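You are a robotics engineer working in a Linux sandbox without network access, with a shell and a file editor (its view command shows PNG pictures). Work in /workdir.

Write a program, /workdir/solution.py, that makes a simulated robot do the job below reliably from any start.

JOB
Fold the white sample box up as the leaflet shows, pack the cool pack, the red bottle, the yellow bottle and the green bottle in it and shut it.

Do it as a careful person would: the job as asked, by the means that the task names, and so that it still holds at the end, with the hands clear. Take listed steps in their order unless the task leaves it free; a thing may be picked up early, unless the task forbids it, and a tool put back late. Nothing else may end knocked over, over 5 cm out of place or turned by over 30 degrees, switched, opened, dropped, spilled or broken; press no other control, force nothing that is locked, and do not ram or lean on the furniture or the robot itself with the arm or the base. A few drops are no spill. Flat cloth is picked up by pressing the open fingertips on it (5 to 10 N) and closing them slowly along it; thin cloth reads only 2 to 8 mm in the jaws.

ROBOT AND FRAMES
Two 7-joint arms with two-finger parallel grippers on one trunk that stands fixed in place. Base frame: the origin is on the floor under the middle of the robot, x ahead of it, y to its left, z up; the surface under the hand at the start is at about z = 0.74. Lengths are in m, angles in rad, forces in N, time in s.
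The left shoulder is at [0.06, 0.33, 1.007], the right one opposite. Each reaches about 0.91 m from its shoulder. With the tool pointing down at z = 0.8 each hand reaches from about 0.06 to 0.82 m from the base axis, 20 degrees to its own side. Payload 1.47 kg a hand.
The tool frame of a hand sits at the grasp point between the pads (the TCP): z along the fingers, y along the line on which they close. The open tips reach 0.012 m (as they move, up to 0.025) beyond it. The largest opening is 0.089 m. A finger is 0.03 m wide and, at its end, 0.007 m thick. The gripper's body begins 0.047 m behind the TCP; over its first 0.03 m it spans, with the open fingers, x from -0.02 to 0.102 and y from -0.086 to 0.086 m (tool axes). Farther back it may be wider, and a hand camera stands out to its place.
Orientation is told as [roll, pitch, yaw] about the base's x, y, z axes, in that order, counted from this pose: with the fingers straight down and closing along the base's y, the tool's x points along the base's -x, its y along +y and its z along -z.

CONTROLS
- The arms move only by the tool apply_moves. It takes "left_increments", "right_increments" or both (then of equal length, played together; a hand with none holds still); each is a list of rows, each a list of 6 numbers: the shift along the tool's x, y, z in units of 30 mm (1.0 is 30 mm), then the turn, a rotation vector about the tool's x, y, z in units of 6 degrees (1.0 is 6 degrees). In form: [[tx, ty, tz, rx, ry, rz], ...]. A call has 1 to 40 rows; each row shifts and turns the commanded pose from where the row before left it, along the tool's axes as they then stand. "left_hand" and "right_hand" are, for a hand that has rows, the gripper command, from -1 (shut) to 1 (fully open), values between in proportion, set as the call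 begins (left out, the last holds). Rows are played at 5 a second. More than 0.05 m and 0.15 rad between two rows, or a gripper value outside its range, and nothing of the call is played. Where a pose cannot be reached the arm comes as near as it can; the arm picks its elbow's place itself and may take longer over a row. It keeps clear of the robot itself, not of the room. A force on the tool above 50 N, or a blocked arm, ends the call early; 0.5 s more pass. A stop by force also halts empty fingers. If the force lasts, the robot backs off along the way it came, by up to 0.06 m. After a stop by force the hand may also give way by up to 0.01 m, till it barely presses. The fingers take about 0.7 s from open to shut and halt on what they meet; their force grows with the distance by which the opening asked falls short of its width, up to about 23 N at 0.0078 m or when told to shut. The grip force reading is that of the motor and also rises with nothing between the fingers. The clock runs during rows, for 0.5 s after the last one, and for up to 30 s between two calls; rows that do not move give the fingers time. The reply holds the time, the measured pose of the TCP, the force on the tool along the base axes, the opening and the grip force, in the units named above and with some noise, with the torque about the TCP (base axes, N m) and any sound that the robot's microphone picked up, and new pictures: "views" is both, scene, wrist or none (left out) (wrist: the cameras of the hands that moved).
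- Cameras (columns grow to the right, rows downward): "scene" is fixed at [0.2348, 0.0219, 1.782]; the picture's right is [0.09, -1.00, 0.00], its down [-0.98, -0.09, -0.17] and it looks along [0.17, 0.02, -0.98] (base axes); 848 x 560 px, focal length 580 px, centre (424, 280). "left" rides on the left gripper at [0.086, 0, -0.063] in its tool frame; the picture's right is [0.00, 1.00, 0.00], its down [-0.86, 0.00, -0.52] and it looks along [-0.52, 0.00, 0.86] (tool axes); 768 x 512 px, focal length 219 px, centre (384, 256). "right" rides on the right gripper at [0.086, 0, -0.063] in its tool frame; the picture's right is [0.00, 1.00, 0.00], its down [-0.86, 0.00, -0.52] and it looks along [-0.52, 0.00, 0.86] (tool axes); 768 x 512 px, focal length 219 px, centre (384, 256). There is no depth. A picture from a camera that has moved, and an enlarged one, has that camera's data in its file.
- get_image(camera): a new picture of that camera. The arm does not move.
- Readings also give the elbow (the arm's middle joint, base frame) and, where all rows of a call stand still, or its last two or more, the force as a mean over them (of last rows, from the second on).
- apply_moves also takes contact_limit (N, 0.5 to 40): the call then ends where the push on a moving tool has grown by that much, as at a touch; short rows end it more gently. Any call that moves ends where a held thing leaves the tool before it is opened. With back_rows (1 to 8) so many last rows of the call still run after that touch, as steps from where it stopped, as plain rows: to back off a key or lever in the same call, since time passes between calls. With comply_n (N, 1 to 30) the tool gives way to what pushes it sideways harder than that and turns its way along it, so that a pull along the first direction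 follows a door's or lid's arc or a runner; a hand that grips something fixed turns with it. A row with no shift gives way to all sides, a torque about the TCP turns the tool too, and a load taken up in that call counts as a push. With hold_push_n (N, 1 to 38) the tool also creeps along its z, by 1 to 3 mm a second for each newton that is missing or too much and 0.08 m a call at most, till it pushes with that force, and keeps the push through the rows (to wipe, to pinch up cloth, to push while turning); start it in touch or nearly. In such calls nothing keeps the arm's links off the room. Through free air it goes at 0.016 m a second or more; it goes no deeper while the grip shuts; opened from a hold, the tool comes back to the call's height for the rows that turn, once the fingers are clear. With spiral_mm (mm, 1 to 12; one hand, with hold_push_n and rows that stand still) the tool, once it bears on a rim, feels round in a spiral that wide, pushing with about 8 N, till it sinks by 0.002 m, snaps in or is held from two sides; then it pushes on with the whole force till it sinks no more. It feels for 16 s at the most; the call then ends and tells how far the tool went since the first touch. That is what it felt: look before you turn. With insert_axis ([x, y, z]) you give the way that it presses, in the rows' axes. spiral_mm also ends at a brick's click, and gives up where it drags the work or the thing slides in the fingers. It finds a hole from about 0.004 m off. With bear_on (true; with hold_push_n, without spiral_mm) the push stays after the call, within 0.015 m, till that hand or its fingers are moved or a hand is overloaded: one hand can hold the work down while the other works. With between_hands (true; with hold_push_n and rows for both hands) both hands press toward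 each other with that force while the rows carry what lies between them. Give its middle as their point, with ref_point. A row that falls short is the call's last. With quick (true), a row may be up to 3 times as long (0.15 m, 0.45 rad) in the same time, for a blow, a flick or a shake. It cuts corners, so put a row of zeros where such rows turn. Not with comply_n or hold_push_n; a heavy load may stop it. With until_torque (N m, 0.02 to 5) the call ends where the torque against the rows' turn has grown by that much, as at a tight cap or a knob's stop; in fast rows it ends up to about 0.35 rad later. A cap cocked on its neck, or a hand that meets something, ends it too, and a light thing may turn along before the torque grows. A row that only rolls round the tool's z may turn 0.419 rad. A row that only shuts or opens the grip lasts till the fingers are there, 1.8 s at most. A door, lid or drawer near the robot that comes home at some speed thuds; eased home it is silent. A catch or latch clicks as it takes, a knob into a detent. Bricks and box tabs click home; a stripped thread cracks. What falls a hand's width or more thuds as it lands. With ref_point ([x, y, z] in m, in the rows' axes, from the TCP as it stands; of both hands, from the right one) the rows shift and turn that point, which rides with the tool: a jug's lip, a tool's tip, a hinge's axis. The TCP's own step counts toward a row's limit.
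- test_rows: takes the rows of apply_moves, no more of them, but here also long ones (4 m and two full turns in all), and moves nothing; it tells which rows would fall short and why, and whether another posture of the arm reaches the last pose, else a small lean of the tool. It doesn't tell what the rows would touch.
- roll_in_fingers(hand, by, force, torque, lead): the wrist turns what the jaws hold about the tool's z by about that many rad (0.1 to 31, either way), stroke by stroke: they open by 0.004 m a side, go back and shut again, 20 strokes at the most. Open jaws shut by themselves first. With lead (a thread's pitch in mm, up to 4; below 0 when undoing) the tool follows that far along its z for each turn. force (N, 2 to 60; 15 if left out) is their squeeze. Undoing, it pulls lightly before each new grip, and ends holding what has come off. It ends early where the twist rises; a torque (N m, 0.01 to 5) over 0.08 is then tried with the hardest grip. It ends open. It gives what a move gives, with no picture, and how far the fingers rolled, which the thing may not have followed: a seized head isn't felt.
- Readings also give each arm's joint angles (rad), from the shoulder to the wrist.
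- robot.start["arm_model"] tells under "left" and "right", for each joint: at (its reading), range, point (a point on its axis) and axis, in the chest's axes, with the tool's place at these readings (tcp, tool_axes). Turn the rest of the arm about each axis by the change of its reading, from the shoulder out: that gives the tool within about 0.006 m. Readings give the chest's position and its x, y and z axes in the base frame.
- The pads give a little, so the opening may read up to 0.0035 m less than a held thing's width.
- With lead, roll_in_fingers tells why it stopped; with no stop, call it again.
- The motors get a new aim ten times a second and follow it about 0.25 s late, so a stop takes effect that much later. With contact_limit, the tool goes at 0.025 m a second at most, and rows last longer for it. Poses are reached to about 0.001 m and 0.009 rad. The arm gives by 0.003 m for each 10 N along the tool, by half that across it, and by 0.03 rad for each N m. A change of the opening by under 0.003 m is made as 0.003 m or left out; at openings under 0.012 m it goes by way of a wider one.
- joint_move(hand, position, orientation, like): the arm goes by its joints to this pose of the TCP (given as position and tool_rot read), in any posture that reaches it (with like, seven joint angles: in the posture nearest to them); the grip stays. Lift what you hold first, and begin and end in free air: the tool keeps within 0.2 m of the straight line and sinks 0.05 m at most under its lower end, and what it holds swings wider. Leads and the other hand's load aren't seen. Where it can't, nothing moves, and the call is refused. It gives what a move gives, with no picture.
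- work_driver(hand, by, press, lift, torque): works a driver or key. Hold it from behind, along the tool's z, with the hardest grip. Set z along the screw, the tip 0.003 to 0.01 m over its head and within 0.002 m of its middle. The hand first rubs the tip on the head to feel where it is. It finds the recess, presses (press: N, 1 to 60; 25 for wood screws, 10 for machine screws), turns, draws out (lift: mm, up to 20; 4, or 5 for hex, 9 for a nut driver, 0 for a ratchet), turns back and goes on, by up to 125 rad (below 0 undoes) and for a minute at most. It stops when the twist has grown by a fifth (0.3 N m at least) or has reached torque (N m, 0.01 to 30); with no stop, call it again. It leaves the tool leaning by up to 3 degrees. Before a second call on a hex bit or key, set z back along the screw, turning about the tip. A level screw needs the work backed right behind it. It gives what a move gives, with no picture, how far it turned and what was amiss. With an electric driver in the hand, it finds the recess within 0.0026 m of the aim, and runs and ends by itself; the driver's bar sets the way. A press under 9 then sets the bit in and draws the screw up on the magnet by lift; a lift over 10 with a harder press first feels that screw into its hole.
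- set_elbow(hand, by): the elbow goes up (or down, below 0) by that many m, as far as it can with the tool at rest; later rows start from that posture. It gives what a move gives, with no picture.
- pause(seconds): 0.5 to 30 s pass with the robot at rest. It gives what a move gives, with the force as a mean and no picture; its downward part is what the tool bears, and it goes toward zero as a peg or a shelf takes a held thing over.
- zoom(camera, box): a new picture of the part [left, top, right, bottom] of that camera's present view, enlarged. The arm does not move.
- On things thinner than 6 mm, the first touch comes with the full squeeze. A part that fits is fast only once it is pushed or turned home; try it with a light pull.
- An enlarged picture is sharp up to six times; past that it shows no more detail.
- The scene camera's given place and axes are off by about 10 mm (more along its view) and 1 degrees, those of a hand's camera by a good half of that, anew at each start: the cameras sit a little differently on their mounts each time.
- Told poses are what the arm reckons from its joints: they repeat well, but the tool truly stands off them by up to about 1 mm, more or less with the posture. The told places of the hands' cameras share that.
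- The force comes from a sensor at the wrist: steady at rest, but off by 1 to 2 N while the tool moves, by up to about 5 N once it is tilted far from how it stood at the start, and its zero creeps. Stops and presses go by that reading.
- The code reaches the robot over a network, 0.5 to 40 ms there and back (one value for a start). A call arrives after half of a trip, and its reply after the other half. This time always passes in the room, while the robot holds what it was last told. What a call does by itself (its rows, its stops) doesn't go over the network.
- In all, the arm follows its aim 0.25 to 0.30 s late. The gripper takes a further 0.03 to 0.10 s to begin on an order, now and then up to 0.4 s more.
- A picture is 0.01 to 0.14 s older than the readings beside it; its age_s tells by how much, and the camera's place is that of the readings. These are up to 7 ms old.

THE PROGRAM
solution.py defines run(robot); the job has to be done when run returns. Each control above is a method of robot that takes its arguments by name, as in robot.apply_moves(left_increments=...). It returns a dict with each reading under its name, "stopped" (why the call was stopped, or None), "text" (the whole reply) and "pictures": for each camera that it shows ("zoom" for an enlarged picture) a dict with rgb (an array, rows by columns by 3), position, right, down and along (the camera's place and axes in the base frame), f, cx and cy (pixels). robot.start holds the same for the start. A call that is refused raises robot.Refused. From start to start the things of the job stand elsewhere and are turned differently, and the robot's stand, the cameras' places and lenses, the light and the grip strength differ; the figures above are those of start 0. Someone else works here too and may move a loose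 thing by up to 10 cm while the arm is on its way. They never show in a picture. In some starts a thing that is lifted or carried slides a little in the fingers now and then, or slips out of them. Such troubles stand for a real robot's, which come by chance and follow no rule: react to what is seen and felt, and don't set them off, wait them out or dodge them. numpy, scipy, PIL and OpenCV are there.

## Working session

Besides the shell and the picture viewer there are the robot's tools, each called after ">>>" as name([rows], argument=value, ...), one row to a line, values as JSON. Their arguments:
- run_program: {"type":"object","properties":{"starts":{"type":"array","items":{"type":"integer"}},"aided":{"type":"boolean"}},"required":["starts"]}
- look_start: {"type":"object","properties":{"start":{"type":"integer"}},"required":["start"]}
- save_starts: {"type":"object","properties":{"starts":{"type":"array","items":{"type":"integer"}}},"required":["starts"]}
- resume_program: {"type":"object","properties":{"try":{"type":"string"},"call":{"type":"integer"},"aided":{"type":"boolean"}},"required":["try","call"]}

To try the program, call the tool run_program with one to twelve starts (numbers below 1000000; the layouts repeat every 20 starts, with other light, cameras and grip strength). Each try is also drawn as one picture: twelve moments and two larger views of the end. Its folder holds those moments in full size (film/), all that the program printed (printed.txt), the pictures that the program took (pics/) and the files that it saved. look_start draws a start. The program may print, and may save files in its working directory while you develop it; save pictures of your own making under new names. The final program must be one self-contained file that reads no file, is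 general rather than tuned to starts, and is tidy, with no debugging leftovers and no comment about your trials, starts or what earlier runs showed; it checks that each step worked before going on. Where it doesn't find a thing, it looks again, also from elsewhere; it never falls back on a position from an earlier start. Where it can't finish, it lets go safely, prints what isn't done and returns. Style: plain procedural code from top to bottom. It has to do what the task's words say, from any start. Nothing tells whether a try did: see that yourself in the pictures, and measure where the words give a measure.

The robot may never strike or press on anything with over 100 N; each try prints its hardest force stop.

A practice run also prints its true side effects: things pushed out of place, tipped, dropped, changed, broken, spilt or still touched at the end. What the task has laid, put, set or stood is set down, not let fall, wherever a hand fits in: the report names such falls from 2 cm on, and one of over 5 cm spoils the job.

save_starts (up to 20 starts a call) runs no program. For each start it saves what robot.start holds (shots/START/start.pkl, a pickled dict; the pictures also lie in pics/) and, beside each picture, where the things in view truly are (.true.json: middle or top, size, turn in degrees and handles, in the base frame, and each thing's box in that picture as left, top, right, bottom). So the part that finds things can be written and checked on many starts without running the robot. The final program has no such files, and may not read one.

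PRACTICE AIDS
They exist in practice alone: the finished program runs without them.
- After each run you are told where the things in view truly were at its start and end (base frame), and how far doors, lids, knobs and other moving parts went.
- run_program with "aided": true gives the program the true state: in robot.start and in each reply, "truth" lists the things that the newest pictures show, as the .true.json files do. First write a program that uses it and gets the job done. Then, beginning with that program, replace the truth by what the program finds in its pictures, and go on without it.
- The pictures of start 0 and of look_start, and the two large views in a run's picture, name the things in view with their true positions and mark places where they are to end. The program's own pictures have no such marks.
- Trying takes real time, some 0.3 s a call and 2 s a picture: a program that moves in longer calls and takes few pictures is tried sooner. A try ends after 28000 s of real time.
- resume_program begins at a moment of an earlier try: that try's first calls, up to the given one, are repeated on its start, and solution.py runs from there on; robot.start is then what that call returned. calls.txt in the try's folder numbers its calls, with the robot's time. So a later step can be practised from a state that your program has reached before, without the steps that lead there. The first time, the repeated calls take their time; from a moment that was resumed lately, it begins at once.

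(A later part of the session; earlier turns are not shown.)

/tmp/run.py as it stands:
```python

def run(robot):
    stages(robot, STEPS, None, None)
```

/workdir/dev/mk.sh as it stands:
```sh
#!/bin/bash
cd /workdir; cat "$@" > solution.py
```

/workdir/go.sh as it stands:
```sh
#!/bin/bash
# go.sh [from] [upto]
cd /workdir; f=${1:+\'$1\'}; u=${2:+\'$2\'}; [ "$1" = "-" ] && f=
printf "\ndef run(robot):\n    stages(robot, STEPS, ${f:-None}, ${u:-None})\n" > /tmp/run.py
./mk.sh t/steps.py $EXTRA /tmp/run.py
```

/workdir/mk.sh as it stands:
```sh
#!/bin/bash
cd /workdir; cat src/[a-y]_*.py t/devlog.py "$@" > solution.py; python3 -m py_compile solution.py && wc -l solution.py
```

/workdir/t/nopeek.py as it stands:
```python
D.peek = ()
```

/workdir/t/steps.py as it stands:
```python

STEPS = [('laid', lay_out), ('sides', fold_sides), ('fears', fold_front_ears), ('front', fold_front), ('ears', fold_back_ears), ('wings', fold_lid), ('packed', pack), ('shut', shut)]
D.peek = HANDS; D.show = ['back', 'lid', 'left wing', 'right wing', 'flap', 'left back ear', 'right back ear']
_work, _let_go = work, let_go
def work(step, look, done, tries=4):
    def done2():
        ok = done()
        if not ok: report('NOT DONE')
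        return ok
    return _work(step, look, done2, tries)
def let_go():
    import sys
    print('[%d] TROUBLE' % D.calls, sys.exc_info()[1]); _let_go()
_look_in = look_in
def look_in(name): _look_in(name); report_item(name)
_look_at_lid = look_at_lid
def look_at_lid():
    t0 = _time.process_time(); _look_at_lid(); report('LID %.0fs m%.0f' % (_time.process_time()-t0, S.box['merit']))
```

```bash
cd /workdir && cat src/g_tray.py | sed -n 1,150p; sed -n 60,140p runs/079_start304/calls.txt | awk '{printf "%s:%s:%s ", $1,$2,substr($4,1,3)}'
```

```text
# ---------------------------------------------------------------- steps 2 to 5: the tray

UPRIGHT = axes(-UP, EY)
HOLDING = {'left': axes(vec(0.12, 0, -1), EY), 'right': axes(vec(-0.22, 0.3, -1), EY)}
SIGN = {'left': -1, 'right': 1}


def stands_out(rot, way):
    """How far the shut fingers stand out from their middle in this direction."""
    return 15 * abs(way @ rot[:, 0]) + 7 * abs(way @ rot[:, 1])


def bear_down(hand, rest, load):
    """Correct a pressing hand's aim till it pushes straight down with this load."""
    for _ in range(5):
        miss = force(hand) - rest - UP * load
        if np.linalg.norm(miss) < 3.5:
            return
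        go(hand, shifted(hand, give(hand, 0.4 if load > 25 else 1) @ miss), settle=2)


def hold_base(hand, spot, load, worker_tip):
    """Press the base down with one hand, the other waiting above worker_tip."""
    rot = HOLDING[hand]
    tip = vec(*spot, CARD + 0.4 + 0.9 * stands_out(rot, UP))
    place_blank(overview, 6)
    hover(lambda: {hand: on_box(tip + UP * 60, rot), other(hand): on_box(worker_tip + UP * 65, UPRIGHT)},
          dict(left=0, right=0))
    lower(hand, on_box(tip + UP * 8, rot))
    rest = force(hand)
    go(hand, [on_box(tip, rot), on_box(tip - give(hand) @ UP * min(load, 25), rot)], step=4, settle=2)
    bear_down(hand, rest, load)
    S.eased = on_box(tip + UP, rot)
    check_place(HANDS)


def free_base(hand):
    go(hand, S.eased, step=6)
    go(hand, shifted(hand, UP * 70))


def pry_side(hand):
    """Push a finger against the cut edge of a flat side and lift that edge by friction."""
    out, width, push = EX * SIGN[hand], 43, 12
    edge = out * (96.5 + width + 7) + UP * 0.4
    lower(hand, on_box(edge + out * 6 + UP * 5, UPRIGHT))
    rest, yields = force(hand), give(hand)
    go(hand, [on_box(edge + out * d - yields @ UP * 4, UPRIGHT) for d in (6, -3.5)], step=3, settle=2)
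    for _ in range(6):
        miss = force(hand) - rest - out * push - UP * 2.5
        if fingertips(hand)[2] > 2:
            return
        if fingertips(hand)[2] < -0.4:
            miss[2] = max(miss[2], 0)
        if abs(miss @ out) < 1.8 and abs(miss[2]) < 2.5:
            break
        go(hand, shifted(hand, -out * 2.5 if miss @ out < 3 - push else yields @ miss), settle=2)
    start = aimed_tips(hand) + yields @ (force(hand) - rest)
    for angles in (np.arange(2.5, 13, 2.5), np.arange(15, 46, 2.5)):
        path = []
        for angle in angles:
            radial, rising = out * cos(angle) + UP * sin(angle), UP * cos(angle) - out * sin(angle)
            lead = yields @ (rising * 4.5 * min(1, angle / 13) - radial * push)
            path.append(on_box(start + width * (radial - out) - 1.5 * (rising - UP) + lead, UPRIGHT))
        go(hand, path, step=10, settle=2)
        start = start + 0.7 * yields @ radial * np.clip((force(hand) - rest) @ radial - push, -4, 4)
    tips = fingertips(hand)
    go(hand, [on_box(tip, UPRIGHT) for tip in (tips + out * 8, edge + out * 5 + UP * tips[2])], step=10)


def fold_side(hand):
    """Fold a side up, and far enough over that it stays up."""
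    name, out = hand + ' side', EX * SIGN[hand]
    crease = out * 96.5 + UP * 1.5

    def pushing(angle):
        if angle < 90:
            tip = out * (43 * cos(angle) + 1.5 * sin(angle)) + UP * min(36, 43 * sin(angle) - 9)
        else:
            tip = out * (36 * cos(angle) + 1.5 * sin(angle)) + UP * (36 * sin(angle) - 1.5 * cos(angle))
        return on_box(crease + tip + out * 7, UPRIGHT)

    hold_base(other(hand), (-55 if hand == 'right' else 30, 15), 30, out * 153)
    if S.box.get(name, 0) < 12:
        pry_side(hand)
    lower(hand, on_box(out * 153 + UP * 3, UPRIGHT))
    go(hand, [pushing(a) for a in (*range(15, 91, 5), *np.linspace(100, 154, 8))], step=12, settle=2)
    go(hand, [pushing(a) for a in np.linspace(154, 90, 5)]
       + [on_box(crease + out * 36 + UP * z, UPRIGHT) for z in (39, 70)], step=15)
    free_base(other(hand))
    S.box[name] = 75


def fold_sides():
    for hand in ('right', 'left'):
        folds = {hand + ' side': (0, 110), hand + ' front ear': (-20, 5), hand + ' back ear': (-20, 5)}
        work(lambda: fold_side(hand), lambda: overview(folds), lambda: S.box[hand + ' side'] > 55)


def sweep_ear(hand, end, start):
    """With the box held, swing an ear in: end is -1 for the front, 1 for the back."""
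    s = SIGN[hand]

    def pushing(angle, off=0):
        along, inward = cos(angle) * end * EY - sin(angle) * s * EX, -sin(angle) * end * EY - cos(angle) * s * EX
        tip = vec(96.5 * s, 65.8 * end, 7) + 34 * along - inward * (1.5 + off + stands_out(UPRIGHT, inward))
        return on_box(tip, UPRIGHT)

    position, rot = pushing(0, start)
    go(hand, (position + UP * 60, rot), 0)
    lower(hand, (position, rot))
    go(hand, [pushing(a) for a in range(0, 171, 10)], step=12, settle=2)
    go(hand, [pushing(a) for a in range(150, 69, -20)] + [(pushing(70)[0] + UP * 70, rot)])


def fold_front_ear(hand):
    hold_base(other(hand), (-45 if hand == 'right' else 25, 25), 20, vec(146 * SIGN[hand], -100, 7))
    sweep_ear(hand, -1, 33)
    free_base(other(hand))
    S.box[hand + ' front ear'] = 88


def fold_front_ears():
    for hand in HANDS:
        folds = {hand + ' side': (35, 100), hand + ' front ear': (0, 120)}
        work(lambda: fold_front_ear(hand), lambda: overview(folds), lambda: S.box[hand + ' front ear'] > 62)


def check_pinch(hand, name):
    if not 0.5 < opening(hand) < 7:
        raise Trouble(f'the {name} is not in the fingers')


def side_pinch(pitch=0, x=0, z=0):
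    """The left hand's hold on the left side, with the blank's front pitched up."""
    pivot, tilt = vec(0, 115, 0), turn(EX, -pitch)
    return on_box(pivot + tilt @ (vec(x - 96.5, 12, z + 5) - pivot), tilt @ UPRIGHT, CARD)


def take_side():
    """Set the left side upright with the left hand and pinch it. Give the force reading from before."""
    hover(lambda: dict(left=side_pinch(z=65), right=on_box(vec(135, -30, 70), UPRIGHT)), dict(left=50, right=0))
    lower('left', side_pinch(x=-3.5, z=1))
    rest = force('left')
    go('left', side_pinch(x=1, z=1), settle=2)
    for gap in (24, 13):
        grip('left', gap, 2)
    go('left', side_pinch(z=0.5), 0, settle=2)
    check_pinch('left', 'left side')
    S.box['left side'] = 90
60:133.6:get 61:133.6:get 62:136.8:app 63:136.8:get 64:136.8:get 65:141.9:app 66:141.9:get 67:141.9:get 68:145.1:app 69:147.1:app 70:148.2:app 71:149.4:app 72:149.4:get 73:149.4:get 74:154.7:app 75:157.1:app 76:158.5:app 77:164.2:app 78:166.9:app 79:168.1:app 80:169.2:app 81:171.2:app 82:171.2:get 83:171.2:get 84:174.9:app 85:174.9:get 86:175.0:get 87:178.1:app 88:180.1:app 89:181.2:app 90:182.4:app 91:182.4:get 92:182.4:get 93:185.9:app 94:188.3:app 95:189.7:app 96:195.4:app 97:198.0:app 98:199.1:app 99:200.3:app 100:202.2:app 101:202.3:get 102:202.3:get 103:206.1:app 104:206.1:get 105:206.1:get 106:209.3:app 107:211.3:app 108:212.4:app 109:213.6:app 110:213.6:get 111:213.6:get 112:217.1:app 113:219.4:app 114:220.8:app 115:226.6:app 116:229.2:app 117:230.3:app 118:231.5:app 119:233.4:app 120:233.4:get 121:233.5:get 122:237.1:app 123:237.1:get 124:237.1:get 125:240.3:app 126:242.2:app 127:243.4:app 128:243.4:get 129:243.4:get 130:246.9:app 131:249.3:app 132:250.7:app 133:256.4:app 134:259.0:app 135:260.1:app 136:261.3:app 137:263.2:app 138:263.3:get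 139:263.3:get 140:266.3:app 
```

View /workdir/runs/079_start304/film.png

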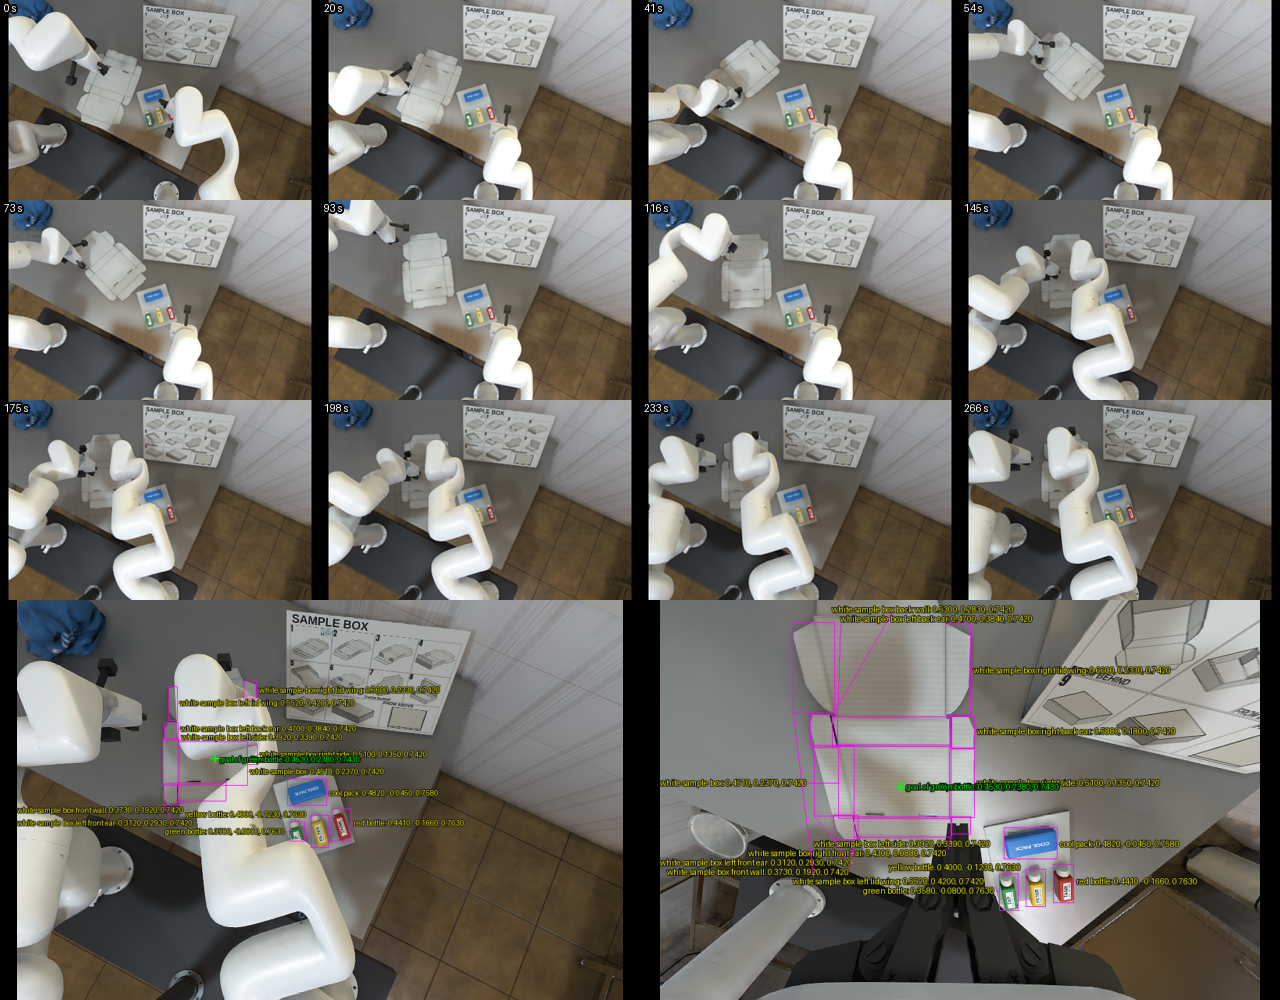

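```bash
cd /workdir && EXTRA=t/nopeek.py ./go.sh -
```

```text
2004 solution.py
```

>>> run_program(starts=[304,303], aided=true)

```text
start 304: the program ran to its end; ended at 314 s after 162 calls; force stops 0; side effects: none; picture: runs/080_start304/film.png
truly, at the start (base frame, m): white sample box middle [0.468, 0.206, 0.741], turned 98.0 degrees; cool pack middle [0.482, -0.045, 0.758], turned 44.0 degrees; white sample box inside top [0.467, 0.205, 0.743], turned 98.0 degrees; red bottle middle [0.441, -0.166, 0.763], turned 44.0 degrees; yellow bottle middle [0.4, -0.123, 0.763], turned 44.0 degrees; green bottle middle [0.358, -0.08, 0.763], turned 44.0 degrees; white sample board middle [0.438, -0.086, 0.744], turned 44.0 degrees; white sample box back wall middle [0.378, 0.194, 0.741], turned to -0.0 degrees (shut 90.0, open 0.0); white sample box left side middle [0.484, 0.088, 0.741], turned to 0.0 degrees (shut 90.0, open 0.0); white sample box left back ear middle [0.395, 0.077, 0.741], turned to 0.0 degrees (shut 90.0, open 0.0); white sample box lid middle [0.294, 0.183, 0.741], turned to 0.0 degrees (shut 90.0, open 0.0); white sample box front wall middle [0.558, 0.218, 0.741], turned to -0.0 degrees (shut 90.0, open 0.0); white sample box right side middle [0.453, 0.323, 0.741], turned to 0.0 degrees (shut 90.0, open 0.0); white sample box right back ear middle [0.364, 0.311, 0.741], turned to 0.0 degrees (shut 90.0, open 0.0); white sample box left lid wing middle [0.305, 0.075, 0.741], turned to 0.0 degrees (shut 90.0, open 0.0); white sample box wall top middle [0.583, 0.221, 0.741], turned to -0.0 degrees (shut 90.0, open 0.0)
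truly, at the end (base frame, m): white sample box middle [0.461, 0.238, 0.742], turned -58.0 degrees; cool pack middle [0.48, -0.047, 0.758], turned 44.0 degrees; white sample box inside top [0.462, 0.238, 0.743], turned -58.0 degrees; red bottle middle [0.441, -0.169, 0.763], turned 44.0 degrees; yellow bottle middle [0.399, -0.126, 0.763], turned 44.0 degrees; green bottle middle [0.357, -0.084, 0.763], turned 44.0 degrees; white sample box right side middle [0.523, 0.137, 0.741], turned to -0.0 degrees (shut 90.0, open 0.0); white sample box left side middle [0.399, 0.338, 0.742], turned to 0.0 degrees (shut 90.0, open 0.0); white sample box right back ear middle [0.599, 0.185, 0.742], turned to 0.0 degrees (shut 90.0, open 0.0); white sample box left back ear middle [0.475, 0.385, 0.742], turned to 0.0 degrees (shut 90.0, open 0.0); white sample box right front ear middle [0.444, 0.088, 0.742], turned to 0.0 degrees (shut 90.0, open 0.0); white sample box left front ear middle [0.32, 0.289, 0.742], turned to 0.0 degrees (shut 90.0, open 0.0); white sample box back wall middle [0.538, 0.285, 0.742], turned to 0.0 degrees (shut 90.0, open 0.0); white sample box right lid wing middle [0.67, 0.24, 0.742], turned to 0.0 degrees (shut 90.0, open 0.0); white sample box left lid wing middle [0.556, 0.424, 0.742], turned to 0.0 degrees (shut 90.0, open 0.0); white sample box front wall middle [0.383, 0.19, 0.742], turned to 0.0 degrees (shut 90.0, open 0.0)
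truly, parts that move: white sample box back wall turns from 90 (shut) to 0 (open) degrees: -0 at the start, -0 to -0 on the way, 0 at the end; white sample box left side turns from 90 (shut) to 0 (open) degrees: 0 at the start, 0 to 0 on the way, 0 at the end; white sample box left back ear turns from 90 (shut) to 0 (open) degrees: 0 at the start, 0 to 0 on the way, 0 at the end; white sample box lid turns from 90 (shut) to 0 (open) degrees: 0 at the start, 0 to 0 on the way, 0 at the end; white sample box front wall turns from 90 (shut) to 0 (open) degrees: -0 at the start, -0 to -0 on the way, 0 at the end; white sample box right side turns from 90 (shut) to 0 (open) degrees: 0 at the start, 0 to 0 on the way, -0 at the end; white sample box right back ear turns from 90 (shut) to 0 (open) degrees: 0 at the start, 0 to 0 on the way, 0 at the end; white sample box left lid wing turns from 90 (shut) to 0 (open) degrees: 0 at the start, 0 to 0.1 on the way, 0 at the end
FAILED in sides 160 <run_path>.Trouble: the card does not stay as it was put

start 303: the program ran to its end; ended at 844 s after 446 calls; force stops 0; side effects: lab box flap is still touched; picture: runs/080_start303/film.png
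truly, at the start (base frame, m): white sample box middle [0.623, 0.116, 0.741], turned -30.0 degrees; cool pack middle [0.543, -0.148, 0.758], turned -6.0 degrees; white sample box inside top [0.624, 0.118, 0.743], turned -30.0 degrees; red bottle middle [0.423, -0.196, 0.763], turned -6.0 degrees; yellow bottle middle [0.43, -0.136, 0.763], turned -6.0 degrees; green bottle middle [0.436, -0.076, 0.763], turned -6.0 degrees; white sample box left front ear middle [0.474, 0.095, 0.741], turned to -0.0 degrees (shut 90.0, open 0.0); white sample box left side middle [0.521, 0.176, 0.741], turned to 0.0 degrees (shut 90.0, open 0.0); white sample board middle [0.483, -0.142, 0.744], turned -6.0 degrees; white sample box left back ear middle [0.566, 0.253, 0.741], turned to 0.0 degrees (shut 90.0, open 0.0); white sample box front wall middle [0.577, 0.038, 0.741], turned to -0.0 degrees (shut 90.0, open 0.0); white sample box wall top middle [0.565, 0.016, 0.741], turned to -0.0 degrees (shut 90.0, open 0.0); white sample box inner wall middle [0.552, -0.005, 0.741], turned to 0.0 degrees (shut 90.0, open 0.0); white sample box back wall middle [0.668, 0.195, 0.741], turned to -0.0 degrees (shut 90.0, open 0.0); white sample box left lid wing middle [0.619, 0.325, 0.741], turned to 0.0 degrees (shut 90.0, open 0.0); white sample box lid middle [0.711, 0.269, 0.741], turned to 0.0 degrees (shut 90.0, open 0.0)
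truly, at the end (base frame, m): white sample box middle [0.443, 0.218, 0.741], turned -92.0 degrees; cool pack middle [0.45, 0.271, 0.753], turned -93.0 degrees; white sample box inside top [0.445, 0.218, 0.743], turned -92.0 degrees; red bottle middle [0.446, 0.226, 0.758], turned -3.0 degrees; yellow bottle middle [0.445, 0.191, 0.758], turned -3.0 degrees; green bottle middle [0.442, 0.155, 0.758], turned -3.0 degrees; white sample box left lid wing middle [0.583, 0.314, 0.823], turned to 53.5 degrees (shut 90.0, open 0.0); white sample box wall top middle [0.377, 0.221, 0.785], turned to 84.7 degrees (shut 90.0, open 0.0); white sample box lid flap middle [0.623, 0.211, 0.882], turned to 44.5 degrees (shut 90.0, open 0.0); white sample box lid middle [0.588, 0.212, 0.813], turned to 25.5 degrees (shut 90.0, open 0.0); white sample box left back ear middle [0.512, 0.288, 0.763], turned to 89.5 degrees (shut 90.0, open 0.0); white sample box front wall middle [0.374, 0.221, 0.763], turned to 89.3 degrees (shut 90.0, open 0.0); white sample box inner wall middle [0.381, 0.221, 0.764], turned to 94.3 degrees (shut 90.0, open 0.0); white sample box left side middle [0.447, 0.315, 0.763], turned to 88.8 degrees (shut 90.0, open 0.0); white sample box back wall middle [0.531, 0.214, 0.752], turned to 28.1 degrees (shut 90.0, open 0.0); white sample box left front ear middle [0.38, 0.291, 0.764], turned to 89.5 degrees (shut 90.0, open 0.0)
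truly, parts that move: white sample box left front ear turns from 90 (shut) to 0 (open) degrees: -0 at the start, -18.5 to 168.7 on the way, 89.5 at the end; white sample box left side turns from 90 (shut) to 0 (open) degrees: 0 at the start, 0 to 143.3 on the way, 88.8 at the end; white sample box left back ear turns from 90 (shut) to 0 (open) degrees: 0 at the start, -18.5 to 172 on the way, 89.5 at the end; white sample box front wall turns from 90 (shut) to 0 (open) degrees: -0 at the start, -0 to 91.6 on the way, 89.3 at the end; white sample box wall top turns from 90 (shut) to 0 (open) degrees: -0 at the start, -0 to 97.5 on the way, 84.7 at the end; white sample box inner wall turns from 90 (shut) to 0 (open) degrees: 0 at the start, 0 to 109.1 on the way, 94.3 at the end; white sample box back wall turns from 90 (shut) to 0 (open) degrees: -0 at the start, -0.3 to 89.7 on the way, 28.1 at the end; white sample box left lid wing turns from 90 (shut) to 0 (open) degrees: 0 at the start, -0.7 to 104 on the way, 53.5 at the end
FAILED in shut 444 <run_path>.Trouble: an arm fell short of where it had to be
```

```bash
cd /workdir/runs/080_start304 && cut -c1-200 log.txt | head -12; sed -n '60,100p' trace.txt | cut -c1-190; echo; cd ../080_start303; cut -c1-250 log.txt | tail -32
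```

```text
   [24] STOP stopped in row 2 (left hand): the held thing left the tool; the commanded pose is now the 
   [36] STOP stopped in row 2 (left hand): the held thing left the tool; the commanded pose is now the 
   [47] STOP stopped in row 2 (left hand): the held thing left the tool; the commanded pose is now the 
   [58] STOP stopped in row 2 (left hand): the held thing left the tool; the commanded pose is now the 
[86] t179 laid box 463 238 -58.0 seen 0.76 err [0.8 2.2] 0.3 
[104] t214 NOT DONE box 463 237 -58.0 seen 0.95 err [1.  1.8] 0.1 
[123] t247 NOT DONE box 462 237 -58.0 seen 0.96 err [1.1 1.5] 0.3 
[141] t277 NOT DONE box 463 237 -58.0 seen 0.95 err [1.3 1.7] 0.3 
[160] t312 NOT DONE box 462 237 -58.0 seen 0.96 err [1.1 1.5] 0.2 
Traceback (most recent call last):
  File "solution.py", line 1933, in stages
    f(); report(n); save(n)
60 travel:590<find_blank:690<look:953 | L14 tip[-33.6   8.9 211.9] F[ 0.4 -0.4  0. ] g0.0
61 find_blank:691<look:953<place_blank:946 left true [16.8 11.7] 6.3 
62 travel:590<place_blank:944<lay_out:965 | R5 tip[ 347.5 -338.1  192.7] F[ 0.2  0.4 -0.2] g0.0
63 travel:590<drag:912<place_blank:945 | L11 tip[-111.3  178.   121.5] F[-0.1  0.1  0.5] g0.0
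64 drag:913<place_blank:945<lay_out:965 left true [ 5.2 -2.2] -0.3 
65 drag:916<place_blank:945<lay_out:965 | L4 tip[-110.4  177.8   38.8] F[0.2 0.2 0. ] g88.7
66 lower:541<drag:917<place_blank:945 | L4 tip[-110.3  177.9    9.7] F[ 0.2  0.1 -0.1] g88.7
67 drag:919<place_blank:945<lay_out:965 | L8 tip[-112.   176.1    3.2] F[-1.2 -2.4 17.4] g89.3
68 drag:924<place_blank:945<lay_out:965 | L4 tip[-106.7  176.3    2.7] F[-3.7 -1.6 17.5] g89.6
69 drag:926<place_blank:945<lay_out:965 | L2 tip[-113.   171.8   52. ] F[-0.   0.1 -0.6] g88.7
70 travel:590<find_blank:690<look:953 | L14 tip[-34.4   9.2 211.8] F[ 0.5 -0.3 -0.1] g0.0
71 find_blank:691<look:953<place_blank:946 left true [11.7  5.8] 3.7 
72 travel:590<find_blank:690<look:953 | L5 tip[-36.5  11.6 212. ] F[ 0.1 -0.1 -0.3] g0.0
73 find_blank:691<look:953<lay_out:965 left true [ 6.2 -1.4] 0.2 
74 travel:590<calibrate:711<lay_out:966 | L15 tip[-37.4  92.7 171.8] F[ 0.   0.1 -0.1] g0.0 | R15 tip[ 369.5 -315.7  192.7] F[-0.2  0.2 -0.3] g0.0
75 calibrate:713<lay_out:966 left true [ 5.9 -2.3] 0.2 
76 travel:590<calibrate:711<lay_out:966 | L27 tip[ 42.8  28.3 172.3] F[-0.   0.1 -0.3] g0.0 | R27 tip[ 369.4 -315.7  192.7] F[-0.1  0.1 -0.2] g0.0
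77 calibrate:713<lay_out:966 left true [ 6.  -2.3] 0.2 
78 calibrate:714<lay_out:966 right true [ 6.  -2.3] 0.2 
79 travel:590<calibrate:711<lay_out:966 | L21 tip[-265.7   80.   191.7] F[0.  0.1 0.1] g0.0 | R21 tip[-17.7 -15.  172.9] F[-0.2  0.2  0.6] g0.0
80 calibrate:713<lay_out:966 right true [ 6.  -2.3] 0.2 
81 travel:590<calibrate:711<lay_out:966 | L27 tip[-265.5   79.8  191.7] F[ 0.5 -0.  -0.2] g0.0 | R27 tip[ 63.   16.8 172.7] F[-0.3  0.2  0. ] g0.0
82 calibrate:713<lay_out:966 right true [ 6.  -2.3] 0.2 
83 calibrate:714<lay_out:966 left true [ 6.  -2.3] 0.2 
84 travel:590<calibrate:715<lay_out:966 | L13 tip[-114.8   30.3  169.6] F[ 0.2 -0.  -0.1] g0.0 | R13 tip[115.1  30.2 170.4] F[-0.2  0.3  0. ] g0.0
85 calibrate:716<lay_out:966 left true [ 6.  -2.3] 0.2 
86 calibrate:716<lay_out:966 right true [ 6.  -2.3] 0.2 
87 travel:590<hover:777<hold_base:995 | L7 tip[-54.6  15.4  64. ] F[ 0.4  0.1 -0.2] g0.0 | R7 tip[153.3   0.5  65. ] F[-0.2  0.   0.3] g0.0
88 track:744<check_place:769<hover:779 left true [-0.8 -2.2] -0.3 
89 track:744<check_place:769<hover:779 right true [-0.8 -2.2] -0.3 
90 lower:541<hold_base:997<fold_side:1051 | L5 tip[-54.6  15.7  11.8] F[ 0.1  0.4 -0.1] g0.0
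91 hold_base:999<fold_side:1051<fold_sides:1065 | L7 tip[-54.8  15.3   2.9] F[-0.6 -0.6 21. ] g0.0
92 bear_down:987<hold_base:1000<fold_side:1051 | L3 tip[-54.9  15.4   2.8] F[ 0.4  0.5 27.6] g0.0
93 track:744<check_place:769<hold_base:1002 left true [-0.5 -0.2] -0.3 
94 track:744<check_place:769<hold_base:1002 right true [-0.5 -0.2] -0.3 
95 lower:541<pry_side:1014<fold_side:1053 | L0 tip[-55.   13.    2.8] F[ 0.4  0.6 27.5] g0.0 | R5 tip[153.    0.    5.7] F[ 0.  -0.   0.1] g0.0
96 pry_side:1016<fold_side:1053<fold_sides:1065 | L0 tip[-55.   13.    2.8] F[ 0.5  0.9 27.3] g0.0 | R9 tip[147.7   1.    2.3] F[ 3.8 -0.6  6.5] g0.0
97 lower:541<fold_side:1054<fold_sides:1065 | L0 tip[-55.   13.    2.8] F[ 0.4  0.6 27.6] g0.0 | R3 tip[153.4   0.5   3.5] F[ 0.   0.  -0.1] g0.0
98 fold_side:1055<fold_sides:1065 | L0 tip[-55.   13.    2.8] F[ 0.4  0.6 27.5] g0.0 | R26 tip[72.4 -0.1 18.8] F[ 0.1 -0.1  0.1] g0.0
99 fold_side:1056<fold_sides:1065 | L0 tip[-55.   13.    2.8] F[ 0.3  0.6 27.6] g0.0 | R10 tip[133.3  -0.2  71.1] F[ 0.4 -0.3 -0.1] g0.0
100 free_base:1006<fold_side:1058<fold_sides:1065 | L3 tip[-54.9  13.8   4.2] F[0.2 0.1 0.1] g0.0

[254] t460 ears box 459 215 -92.9 seen 0.83 err [-0.2  0.3] -0.1 front 90/89 top 84/84 inner 95/95 ls 89/89 lfe 90/90 lbe 91/90 rs 89/89 rfe 90/90 rbe 91/90
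[300] t569 wings box 451 216 -93.5 seen 0.82 err [-0.5  0.1] -0.5 front 90/? top 84/85 inner 95/? back 37/? flap 55/? ls 89/89 lfe 90/90 lbe 90/90 lw 50/50 rs 89/89 rfe 90/90 rbe 90/90 rw 48/50
[324] cool pack at [-53.3   4.3   3. ] -90 miss 0.16 true [-53.7   5.9  13. ] 1 tilt 0
[341] red bottle at [-8.5  2.4  3. ] 90 miss 0.19 true [-8.8  3.4 18. ] 90 tilt 0
   [353] STOP stopped in row 4 (right hand): the force on the tool changed by as much as was asked; the 
[358] yellow bottle at [26.5  3.4  3. ] 89 miss 0.24 true [26.5  3.6 18. ] 90 tilt 0
[375] green bottle at [64.7  1.1  3. ] 88 miss 0.52 true [61.5  3.1 18. ] 90 tilt 0
[375] t702 packed box 450 216 -93.6 seen 0.78 err [ 0.5 -1.6] -0.4 front 90/89 top 84/85 inner 95/94 back 38/37 lid -2/? flap 55/? ls 89/89 lfe 90/90 lbe 90/90 lw 50/? rs 89/89 rfe 90/90 rbe 89/90 rw 48/?
   [388] STOP stopped in row 4 (right hand): the held thing left the tool; the commanded pose is now the
[393] t739 LID 20s m209 box 442 219 -92.5 seen 0.70 err [-0.7 -1.5] -0.4 front 90/89 top 84/85 inner 95/94 back 89/? lid 63/62 flap 87/54 ls 89/89 lfe 90/90 lbe 90/? lw 86/86 rs 89/89 rfe 90/90 rbe 91/? rw 86/86
   [406] STOP stopped in row 3 (left hand): the held thing left the tool; the commanded pose is now the 
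[410] t792 LID 20s m251 box 442 219 -92.6 seen 0.64 err [-1.1 -1.3] -0.4 front 90/89 top 84/85 inner 95/94 back 44/? lid 37/34 flap 55/42 ls 89/89 lfe 90/90 lbe 88/? lw 53/54 rs 89/89 rfe 90/90 rbe 89/? rw 54/?
[410] t792 NOT DONE box 442 219 -92.6 seen 0.64 err [-1.1 -1.3] -0.4 front 90/89 top 84/85 inner 95/94 back 44/? lid 37/34 flap 55/42 ls 89/89 lfe 90/90 lbe 88/? lw 53/54 rs 89/89 rfe 90/90 rbe 89/? rw 54/?
[427] TROUBLE an arm fell short of where it had to be
ok_at_lid, lambda: S.box['flap'] > 72 or level())
    ~~~~^^^^^^^^^^^^^^^^^^^^^^^^^^^^^^^^^^^^^^^^^^^^^^^^^^^^^^^^^^^^^^^
  File "solution.py", line 1992, in work
    return _work(step, look, done2, tries)
  File "solution.py", line 625, in work
    let_go()
    ~~~~~~^^
  File "solution.py", line 1995, in let_go
    print('[%d] TROUBLE' % D.calls, sys.exc_info()[1]); _let_go()
                                                        ~~~~~~~^^
  File "solution.py", line 614, in let_go
    move(paths, step=15)
    ~~~~^^^^^^^^^^^^^^^^
  File "solution.py", line 527, in move
    raise Trouble('an arm fell short of where it had to be')
<run_path>.Trouble: an arm fell short of where it had to be

[446] t844 failed box 442 219 -92.6 seen 0.64 err [-1.5 -1.3] -0.3 front 90/89 top 84/85 inner 95/94 back 44/28 lid 37/26 flap 55/44 ls 89/89 lfe 90/? lbe 88/90 lw 53/54 rs 89/? rfe 90/90 rbe 89/? rw 54/?
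```

```bash
cd /workdir/runs/080_start303 && sed -n '378,432p' trace.txt | cut -c1-200 | sed 's/<shut:[0-9]*//'; cd ..; echo; for d in 06[5-9]* 07[08]* 080*; do [ -f $d/trace.txt ] && grep -E "pry_side" $d/trace.txt | grep -A1 "lower:" | grep -v "lower:" | grep -oE "[LR][1-9][0-9]* tip\[[^]]*\] F\[[^]]*\]" | tr '\n' ' ' && echo $d; done
```

```text
378 track:744<check_place:769<hover:779 right true [-0.5  1.5] 0.4 back 37 flap 54 ls 89 lbe 90 lw 50 rs 89 rbe 90 rw 50
379 travel:590<hover:783<tuck_wings:1771 | L5 tip[-167.2  174.4  165.9] F[ 0.5 -0.  -0.1] g30.3 | R5 tip[167.5 173.7 166.1] F[-0.3  0.1 -0.2] g32.1
380 track:744<check_place:769<hover:784 left true [2.3 3.8] 0.1 back 37 flap 54 ls 89 lbe 90 lw 50 rs 89 rbe 90 rw 50
381 track:744<check_place:769<hover:784 right true [2.3 3.8] 0.1 back 37 flap 54 ls 89 lbe 90 lw 50 rs 89 rbe 90 rw 50
382 push_wings:1761<tuck_wings:1772 | L7 tip[-152.1  208.8   66. ] F[ 0.3  0.4 -0.3] g30.3 | R7 tip[151.9 208.5  66.6] F[-0.6  0.3 -0.4] g32.1
383 push_wings:1761<tuck_wings:1774 | L21 tip[-117.9   73.8  135.2] F[-0.2  0.3  0.1] g30.3 | R21 tip[118.5  73.2 135.9] F[ 0.8  0.4 -0.5] g31.5
384 push_wings:1761<tuck_wings:1776 | L17 tip[-87.1  67.3 145. ] F[-5.3  0.5 -1.1] g31.5 | R17 tip[ 87.   66.6 144.9] F[ 5.4  0.1 -0.1] g32.7
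385 push_wings:1761<tuck_wings:1778 | L11 tip[-85.7  14.5 116.1] F[-3.5  0.9 -0. ] g30.9 | R11 tip[ 85.6  14.1 115.5] F[ 3.8 -0.1  1.3] g32.4
386 push_wings:1761<tuck_wings:1778 | L8 tip[-85.2  -5.2  83.3] F[-3.6 -0.6  0.9] g30.9 | R8 tip[85.2 -6.3 82.6] F[ 3.6 -0.4  1.1] g32.4
387 push_wings:1761<tuck_wings:1778 | L5 tip[-85.3  -8.9  66.7] F[-2.8  0.1  1.6] g31.5 | R5 tip[ 85.3 -10.3  65.9] F[ 2.8 -0.7  0.4] g33.3
388 push_wings:1761<tuck_wings:1781 | L4 tip[-89.4  -9.6  66.1] F[-0.3  0.3  1.9] g31.2 | R4 tip[90.2 -9.9 65.7] F[ 1.9 -0.5 -0.6] g32.4 STOP
389 push_wings:1761<tuck_wings:1781 | L1 tip[-89.7  -9.6  66. ] F[0.2 0.1 2.6] g30.9 | R1 tip[ 90.3 -10.   65.8] F[ 0.7 -0.3 -0.6] g32.1
390 tuck_wings:1782 | L2 tip[-120.2   -9.3  110.1] F[ 0.2  0.5 -0.2] g30.3 | R2 tip[119.7  -9.5 110.2] F[-0.2 -0.1 -0.3] g32.1
391 travel:590<look_at_lid:1736<look_at_lid:2000 | L31 tip[-165.    30.2  159.6] F[ 0.5  0.2 -0.2] g0.0 | R31 tip[ -0.1 -43.4 141.8] F[-0.1  0.1 -0.4] g0.0
392 track:744<look_at_lid:1738<look_at_lid:2000 left true [0.2 1.1] 1.4 front 89 top 85 inner 94 lid 62 flap 54 lfe 90 lw 86 rs 89 rfe 90 rw 86
393 track:744<look_at_lid:1738<look_at_lid:2000 right true [0.5 1.1] 1.3 front 89 top 85 inner 94 lid 62 flap 54 ls 89 lfe 90 lw 86 rs 89 rfe 90 rw 86
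394 travel:590<tuck_flap:1805 | R7 tip[  11.2 -110.2  111.4] F[-0.2 -0.1 -0.1] g0.0
395 travel:590<tuck_flap:1806 | L18 tip[ 0.1 53.3 97.4] F[ 0.3  0.2 -0.5] g79.5
396 tuck_flap:1807 | L3 tip[ 0.  53.8 69.2] F[ 0.3  0.4 -0.8] g79.5
397 tuck_flap:1808 | L9 tip[ 0.6 39.7 57.2] F[ 0.1  0.4 -0.3] g79.5
398 track:744<check_place:769<tuck_flap:1809 left true [0.9 1.5] 0.4 top 85 inner 94 back 90 lid 62 flap 54 ls 89 lbe 90 lw 86 rs 89 rbe 90 rw 86
399 track:744<check_place:769<tuck_flap:1809 right true [0.9 1.5] 0.4 top 85 back 90 lid 62 flap 54 ls 89 lbe 90 lw 86 rs 89 rbe 90 rw 86
400 lower:541<tuck_flap:1813 | R5 tip[ 11.1 -88.2  72.2] F[-0.3 -0.1 -0.2] g0.0
401 tuck_flap:1814 | L14 tip[-0.8 44.  64.2] F[-0.3  5.9 10.8] g84.0 | R14 tip[ 10.4 -68.1  75.9] F[-0.  -7.8 -3.9] g0.0
402 tuck_flap:1817 | L6 tip[-0.5 42.6 57.8] F[0.2 6.  9.3] g83.1 | R6 tip[ 10.4 -66.8  67.4] F[-0.8 -4.1 -1.6] g0.0
403 tuck_flap:1817 | L6 tip[-0.3 39.4 53.5] F[-0.1  4.7  5.1] g82.5 | R6 tip[ 10.4 -67.   56.9] F[-0.9 -2.5  0.1] g0.0
404 tuck_flap:1817 | L6 tip[-0.  36.7 50. ] F[-0.3  4.6  3.7] g82.8 | R6 tip[ 10.2 -67.6  46.3] F[ 1.1 -3.2  1.7] g0.0
405 tuck_flap:1819 | L0 tip[ 0.1 35.9 49.5] F[-0.   2.2  4.9] g81.9 | R6 tip[ 11.1 -94.5  80.9] F[-0.8 -0.3 -1.2] g0.0
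406 tuck_flap:1820 | L11 tip[-0.5 56.1 95.6] F[ 0.1  0.3 -0.6] g79.2 STOP
407 tuck_flap:1820 | L9 tip[-200.3   61.4  176. ] F[ 0.2  0.4 -0.3] g79.2 | R9 tip[ 11.  -94.3  81.4] F[ 0.  -0.1 -0.4] g0.0
408 travel:590<look_at_lid:1736<look_at_lid:2000 | L16 tip[-165.5   29.5  160.3] F[ 0.6  0.  -0.3] g0.0 | R16 tip[ -0.2 -43.5 141.6] F[-0.1 -0.4 -0.2] g0.0
409 track:744<look_at_lid:1738<look_at_lid:2000 left true [-0.7  0.4] 0.8 front 89 top 85 inner 94 lid 34 flap 42 ls 89 lfe 90 lw 54 rs 89 rfe 90
410 track:744<look_at_lid:1738<look_at_lid:2000 right true [-0.7  0.4] 0.8 front 89 top 85 inner 94 lid 34 flap 42 ls 89 lfe 90 lw 54 rs 89 rfe 90
411 travel:590<tuck_flap:1805 | R7 tip[  11.3 -109.5  110.9] F[-0.1 -0.1 -0.1] g0.0
412 travel:590<tuck_flap:1806 | L22 tip[-65.6  53.6 154.7] F[-0.1  0.3 -0.5] g80.1 SHORT ['left hand out of reach, approached as far as the arm can: row 13 (row 13: the arm is stretched; sho
413 travel:590<tuck_flap:1806 | L10 tip[-65.9  53.5 154.8] F[-0.2 -0.  -0.2] g80.1 SHORT ['left hand out of reach, approached as far as the arm can: row 1 (row 1: the arm would meet the othe
414 travel:590<tuck_flap:1806 | L10 tip[-66.   53.5 154.8] F[-0.4  0.3 -0.3] g80.1 SHORT ['left hand out of reach, approached as far as the arm can: row 1 (row 1: the arm would meet the othe
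415 travel:590<tuck_flap:1806 | L10 tip[-66.   53.5 154.8] F[-0.3  0.3 -0.2] g80.1 SHORT ['left hand out of reach, approached as far as the arm can: row 1 (row 1: the arm would meet the othe
416 travel:590<tuck_flap:1806 | L10 tip[-66.   53.5 154.8] F[-0.2  0.4 -0.4] g80.1 SHORT ['left hand out of reach, approached as far as the arm can: row 1 (row 1: the arm would meet the othe
417 travel:590<tuck_flap:1806 | L10 tip[-66.   53.5 154.8] F[-0.3  0.2 -0.4] g80.1 SHORT ['left hand out of reach, approached as far as the arm can: row 1 (row 1: the arm would meet the othe
418 travel:590<tuck_flap:1806 | L10 tip[-66.   53.5 154.8] F[-0.3  0.2 -0.3] g80.1 SHORT ['left hand out of reach, approached as far as the arm can: row 1 (row 1: the arm would meet the othe
419 travel:590<tuck_flap:1806 | L10 tip[-66.   53.5 154.8] F[-0.3  0.3 -0.2] g80.1 SHORT ['left hand out of reach, approached as far as the arm can: row 1 (row 1: the arm would meet the othe
420 travel:590<tuck_flap:1806 | L10 tip[-66.   53.5 154.8] F[-0.3  0.2 -0.1] g80.1 SHORT ['left hand out of reach, approached as far as the arm can: row 1 (row 1: the arm would meet the othe
421 travel:590<tuck_flap:1806 | L10 tip[-66.   53.5 154.8] F[-0.3  0.2 -0.2] g80.1 SHORT ['left hand out of reach, approached as far as the arm can: row 1 (row 1: the arm would meet the othe
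422 travel:590<tuck_flap:1806 | L10 tip[-66.   53.5 154.8] F[-0.3  0.2 -0.3] g80.1 SHORT ['left hand out of reach, approached as far as the arm can: row 1 (row 1: the arm would meet the othe
423 travel:590<tuck_flap:1806 | L10 tip[-66.   53.5 154.8] F[-0.3  0.3 -0.3] g80.1 SHORT ['left hand out of reach, approached as far as the arm can: row 1 (row 1: the arm would meet the othe
424 travel:590<tuck_flap:1806 | L10 tip[-66.   53.5 154.8] F[-0.4  0.2 -0.4] g80.1 SHORT ['left hand out of reach, approached as far as the arm can: row 1 (row 1: the arm would meet the othe
425 travel:590<tuck_flap:1806 | L10 tip[-66.   53.5 154.8] F[-0.5  0.2 -0.3] g80.1 SHORT ['left hand out of reach, approached as far as the arm can: row 1 (row 1: the arm would meet the othe
426 travel:590<tuck_flap:1806 | L10 tip[-66.   53.5 154.8] F[-0.3  0.2 -0.2] g80.1 SHORT ['left hand out of reach, approached as far as the arm can: row 1 (row 1: the arm would meet the othe
427 travel:590<tuck_flap:1806 | L10 tip[-66.   53.5 154.8] F[-0.4  0.2 -0.3] g80.1 SHORT ['left hand out of reach, approached as far as the arm can: row 1 (row 1: the arm would meet the othe
428 let_go:609<let_go:1995 | L4 tip[-64.9  56.3 156.2] F[-0.4  0.2 -0.3] g88.8
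429 let_go:614<let_go:1995 | L5 tip[-64.9  56.5 157.3] F[-0.5  0.4 -0.6] g88.8 | R5 tip[  14.4 -113.3  122.5] F[-0.1 -0.1 -0.1] g0.0 SHORT ['left hand out of reach, approached as far as the 
430 let_go:614<let_go:1995 | L5 tip[-64.8  56.6 157.3] F[-0.4  0.4 -0.3] g88.8 | R5 tip[  16.1 -114.6  128.2] F[-0.1 -0.1 -0.2] g0.0 SHORT ['left hand out of reach, approached as far as the 
431 let_go:614<let_go:1995 | L5 tip[-64.8  56.6 157.3] F[-0.4  0.4 -0.5] g88.8 | R5 tip[  16.4 -115.6  131.6] F[ 0.  -0.1 -0.2] g0.0 SHORT ['left hand out of reach, approached as far as the 
432 let_go:614<let_go:1995 | L5 tip[-64.8  56.6 157.3] F[-0.4  0.6 -0.5] g88.8 | R5 tip[  17.4 -115.7  132.7] F[ 0.  -0.1 -0.3] g0.0 SHORT ['left hand out of reach, approached as far as the 

R9 tip[144.9  -1.5  -0.1] F[ 3.3 -1.8  4.7] L9 tip[-145.    -1.     0.3] F[-3.3 -0.2  2.9] 065_start11
R9 tip[146.1  -0.2   0.4] F[ 2.7 -0.   4.7] L9 tip[-144.7   -1.2    0.4] F[-3.9 -0.5  5.2] 065_start12
R9 tip[145.6  -0.6   0.5] F[ 2.9 -0.4  4.9] L9 tip[-145.6   -0.3    0.2] F[-8.6 -1.2  9.1] 065_start13
R9 tip[145.5  -0.9  -0.2] F[2.6 0.2 4. ] L9 tip[-145.6   -0.1   -0. ] F[-4.  -1.4  7. ] 065_start14
R9 tip[145.5  -0.2   1.3] F[ 3.3 -1.2  5.6] L9 tip[-145.5   -1.3    0.2] F[-4.8 -0.2  5.4] 065_start15
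R9 tip[145.3   0.3  -0. ] F[ 2.4 -0.6  4.5] L9 tip[-145.1   -1.2    0.2] F[-4.9 -0.5  5.7] 065_start16
R9 tip[145.1  -1.1   0.2] F[ 2.8 -0.2  4. ] L9 tip[-145.1   -0.9    0.3] F[-3.9 -0.9  6.2] 065_start17
R9 tip[145.9   0.1   0.4] F[ 2.5 -0.1  4.7] L9 tip[-145.2   -1.7   -0.1] F[-7.5  0.1  3.2] 065_start18
R9 tip[145.2  -0.8  -0.6] F[2.2 0.6 2.9] L9 tip[-145.2   -1.2    0.1] F[-3.1 -1.4  1.7] 065_start19
R9 tip[146.8  -0.1   0.9] F[ 3.1 -0.4  5.5] L9 tip[-145.4   -0.7    0.4] F[-3.5 -0.7  4.6] 065_start2
R9 tip[146.1  -0.7   0.2] F[3.  0.2 4.7] L9 tip[-145.3   -1.5    0.1] F[-6.3 -0.8  5. ] 065_start9
R9 tip[145.7   0.    0.2] F[ 2.9 -0.1  5.2] L9 tip[-145.2   -1.4    0.1] F[-5.7 -1.5  3.8] 067_start0
R9 tip[146.2  -0.9   0.3] F[ 3.  -2.   4.6] L9 tip[-145.4    0.2    0.5] F[-8.3 -2.  10.4] 067_start11
R9 tip[145.9   0.5   0.4] F[ 2.9 -0.4  4.6] L9 tip[-145.    -0.7    0.4] F[-4.8  0.   5.2] 067_start12
R9 tip[146.3  -0.2  -0.1] F[ 3.1 -0.1  4.7] L9 tip[-143.9   -0.8   -0. ] F[-2.1 -2.9  9.3] 067_start16
R9 tip[145.3   0.2   0.1] F[ 2.8 -0.5  4.8] L9 tip[-145.9   -0.6    0.2] F[-4.3 -0.   7.8] 067_start17
R9 tip[146.1   1.4   0.4] F[2.6 0.  4.5] L9 tip[-145.3   -0.7   -0. ] F[-5.2 -0.3  1.6] 067_start18
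R9 tip[145.2  -1.6  -0.7] F[ 2.3 -0.6  3.4] L9 tip[-145.6   -0.     0.2] F[-6.8 -4.1 13.5] 067_start19
R9 tip[145.6  -0.1   0.9] F[ 2.3 -0.7  4.5] L9 tip[-145.2    1.2    0.3] F[-6.4 -0.1  8. ] 067_start2
R9 tip[146.   -0.2   0.6] F[ 2.8 -0.7  5. ] L9 tip[-145.2   -1.2    0.2] F[-3.2 -0.4  3.3] 067_start3
R9 tip[146.2  -0.1   0.1] F[ 3.1 -0.3  4.9] L9 tip[-145.9   -0.3    0.2] F[-4.5 -1.1  6.7] 067_start4
R9 tip[146.3  -0.9   0.4] F[ 3.8 -1.1  4.8] L9 tip[-145.5   -0.5    0.2] F[-5.9 -1.   5.8] 067_start7
R9 tip[146.5   0.4   0.3] F[ 2.6 -0.3  4.2] L9 tip[-145.1   -1.7    0.3] F[-7.8 -0.4  3.9] 067_start9
R9 tip[145.7   0.1   0.2] F[ 2.7 -0.9  4.3] L9 tip[-146.    -1.     0.3] F[-6.1  0.6  2.9] 068_start21
R9 tip[145.9  -1.1  -0.2] F[ 2.3 -0.3  4.2] L9 tip[-145.6   -0.5    0.1] F[-6.5 -0.8  6.6] 068_start25
069_start25
R9 tip[145.6  -1.    0.2] F[ 4.2 -0.1  4.9] L9 tip[-145.4   -1.1   -0.1] F[-6.3 -1.   6.1] 070_start26
R9 tip[145.8  -0.2   0.6] F[3.3 0.7 3.8] L9 tip[-145.4   -0.7   -0.1] F[-4.4 -0.5  5.2] 070_start28
R9 tip[146.2  -1.2  -0.4] F[ 3.5 -1.3  3.6] L9 tip[-145.4   -1.6    0.4] F[-6.   0.4  2.7] 070_start30
R9 tip[146.   -1.6  -0.2] F[ 2.7 -0.6  4.5] L9 tip[-144.7    0.1    0.5] F[-5.7  0.2  4.7] 070_start32
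R9 tip[145.5   0.1   0.1] F[2.8 0.1 4.7] L9 tip[-144.9   -0.3    0.2] F[-4.5 -1.2  6.4] 070_start33
R9 tip[146.6  -0.5   0.7] F[ 3.1 -0.7  4.9] L9 tip[-145.8   -0.7   -0. ] F[-4.4 -0.2  3.4] 070_start34
R9 tip[145.7  -0.9  -0. ] F[3.8 0.4 4.3] L9 tip[-145.5    0.1   -0.1] F[-5.9 -1.6  9.6] 070_start35
R9 tip[145.6  -1.5  -0.6] F[2.6 0.5 3.2] L9 tip[-146.1   -0.9    0.1] F[-7.1 -2.3  9.8] 070_start36
R9 tip[146.    0.7   0.5] F[ 2.6 -0.2  4.5] L9 tip[-145.8   -0.1   -0.2] F[-5.3  0.9  1.6] 078_start218
R9 tip[144.3  -1.6  -0.7] F[2.4 0.  1.6] L9 tip[-145.2   -1.1    0.2] F[-5.6 -2.   8. ] 080_start303
R9 tip[147.7   1.    2.3] F[ 3.8 -0.6  6.5] R9 tip[147.4   1.    2.5] F[ 3.9 -0.8  6.6] R9 tip[147.3   0.6   2.2] F[ 3.8 -0.3  6.6] R9 tip[146.6   0.7   2.2] F[ 3.9 -0.9  6.4] 080_start304
```

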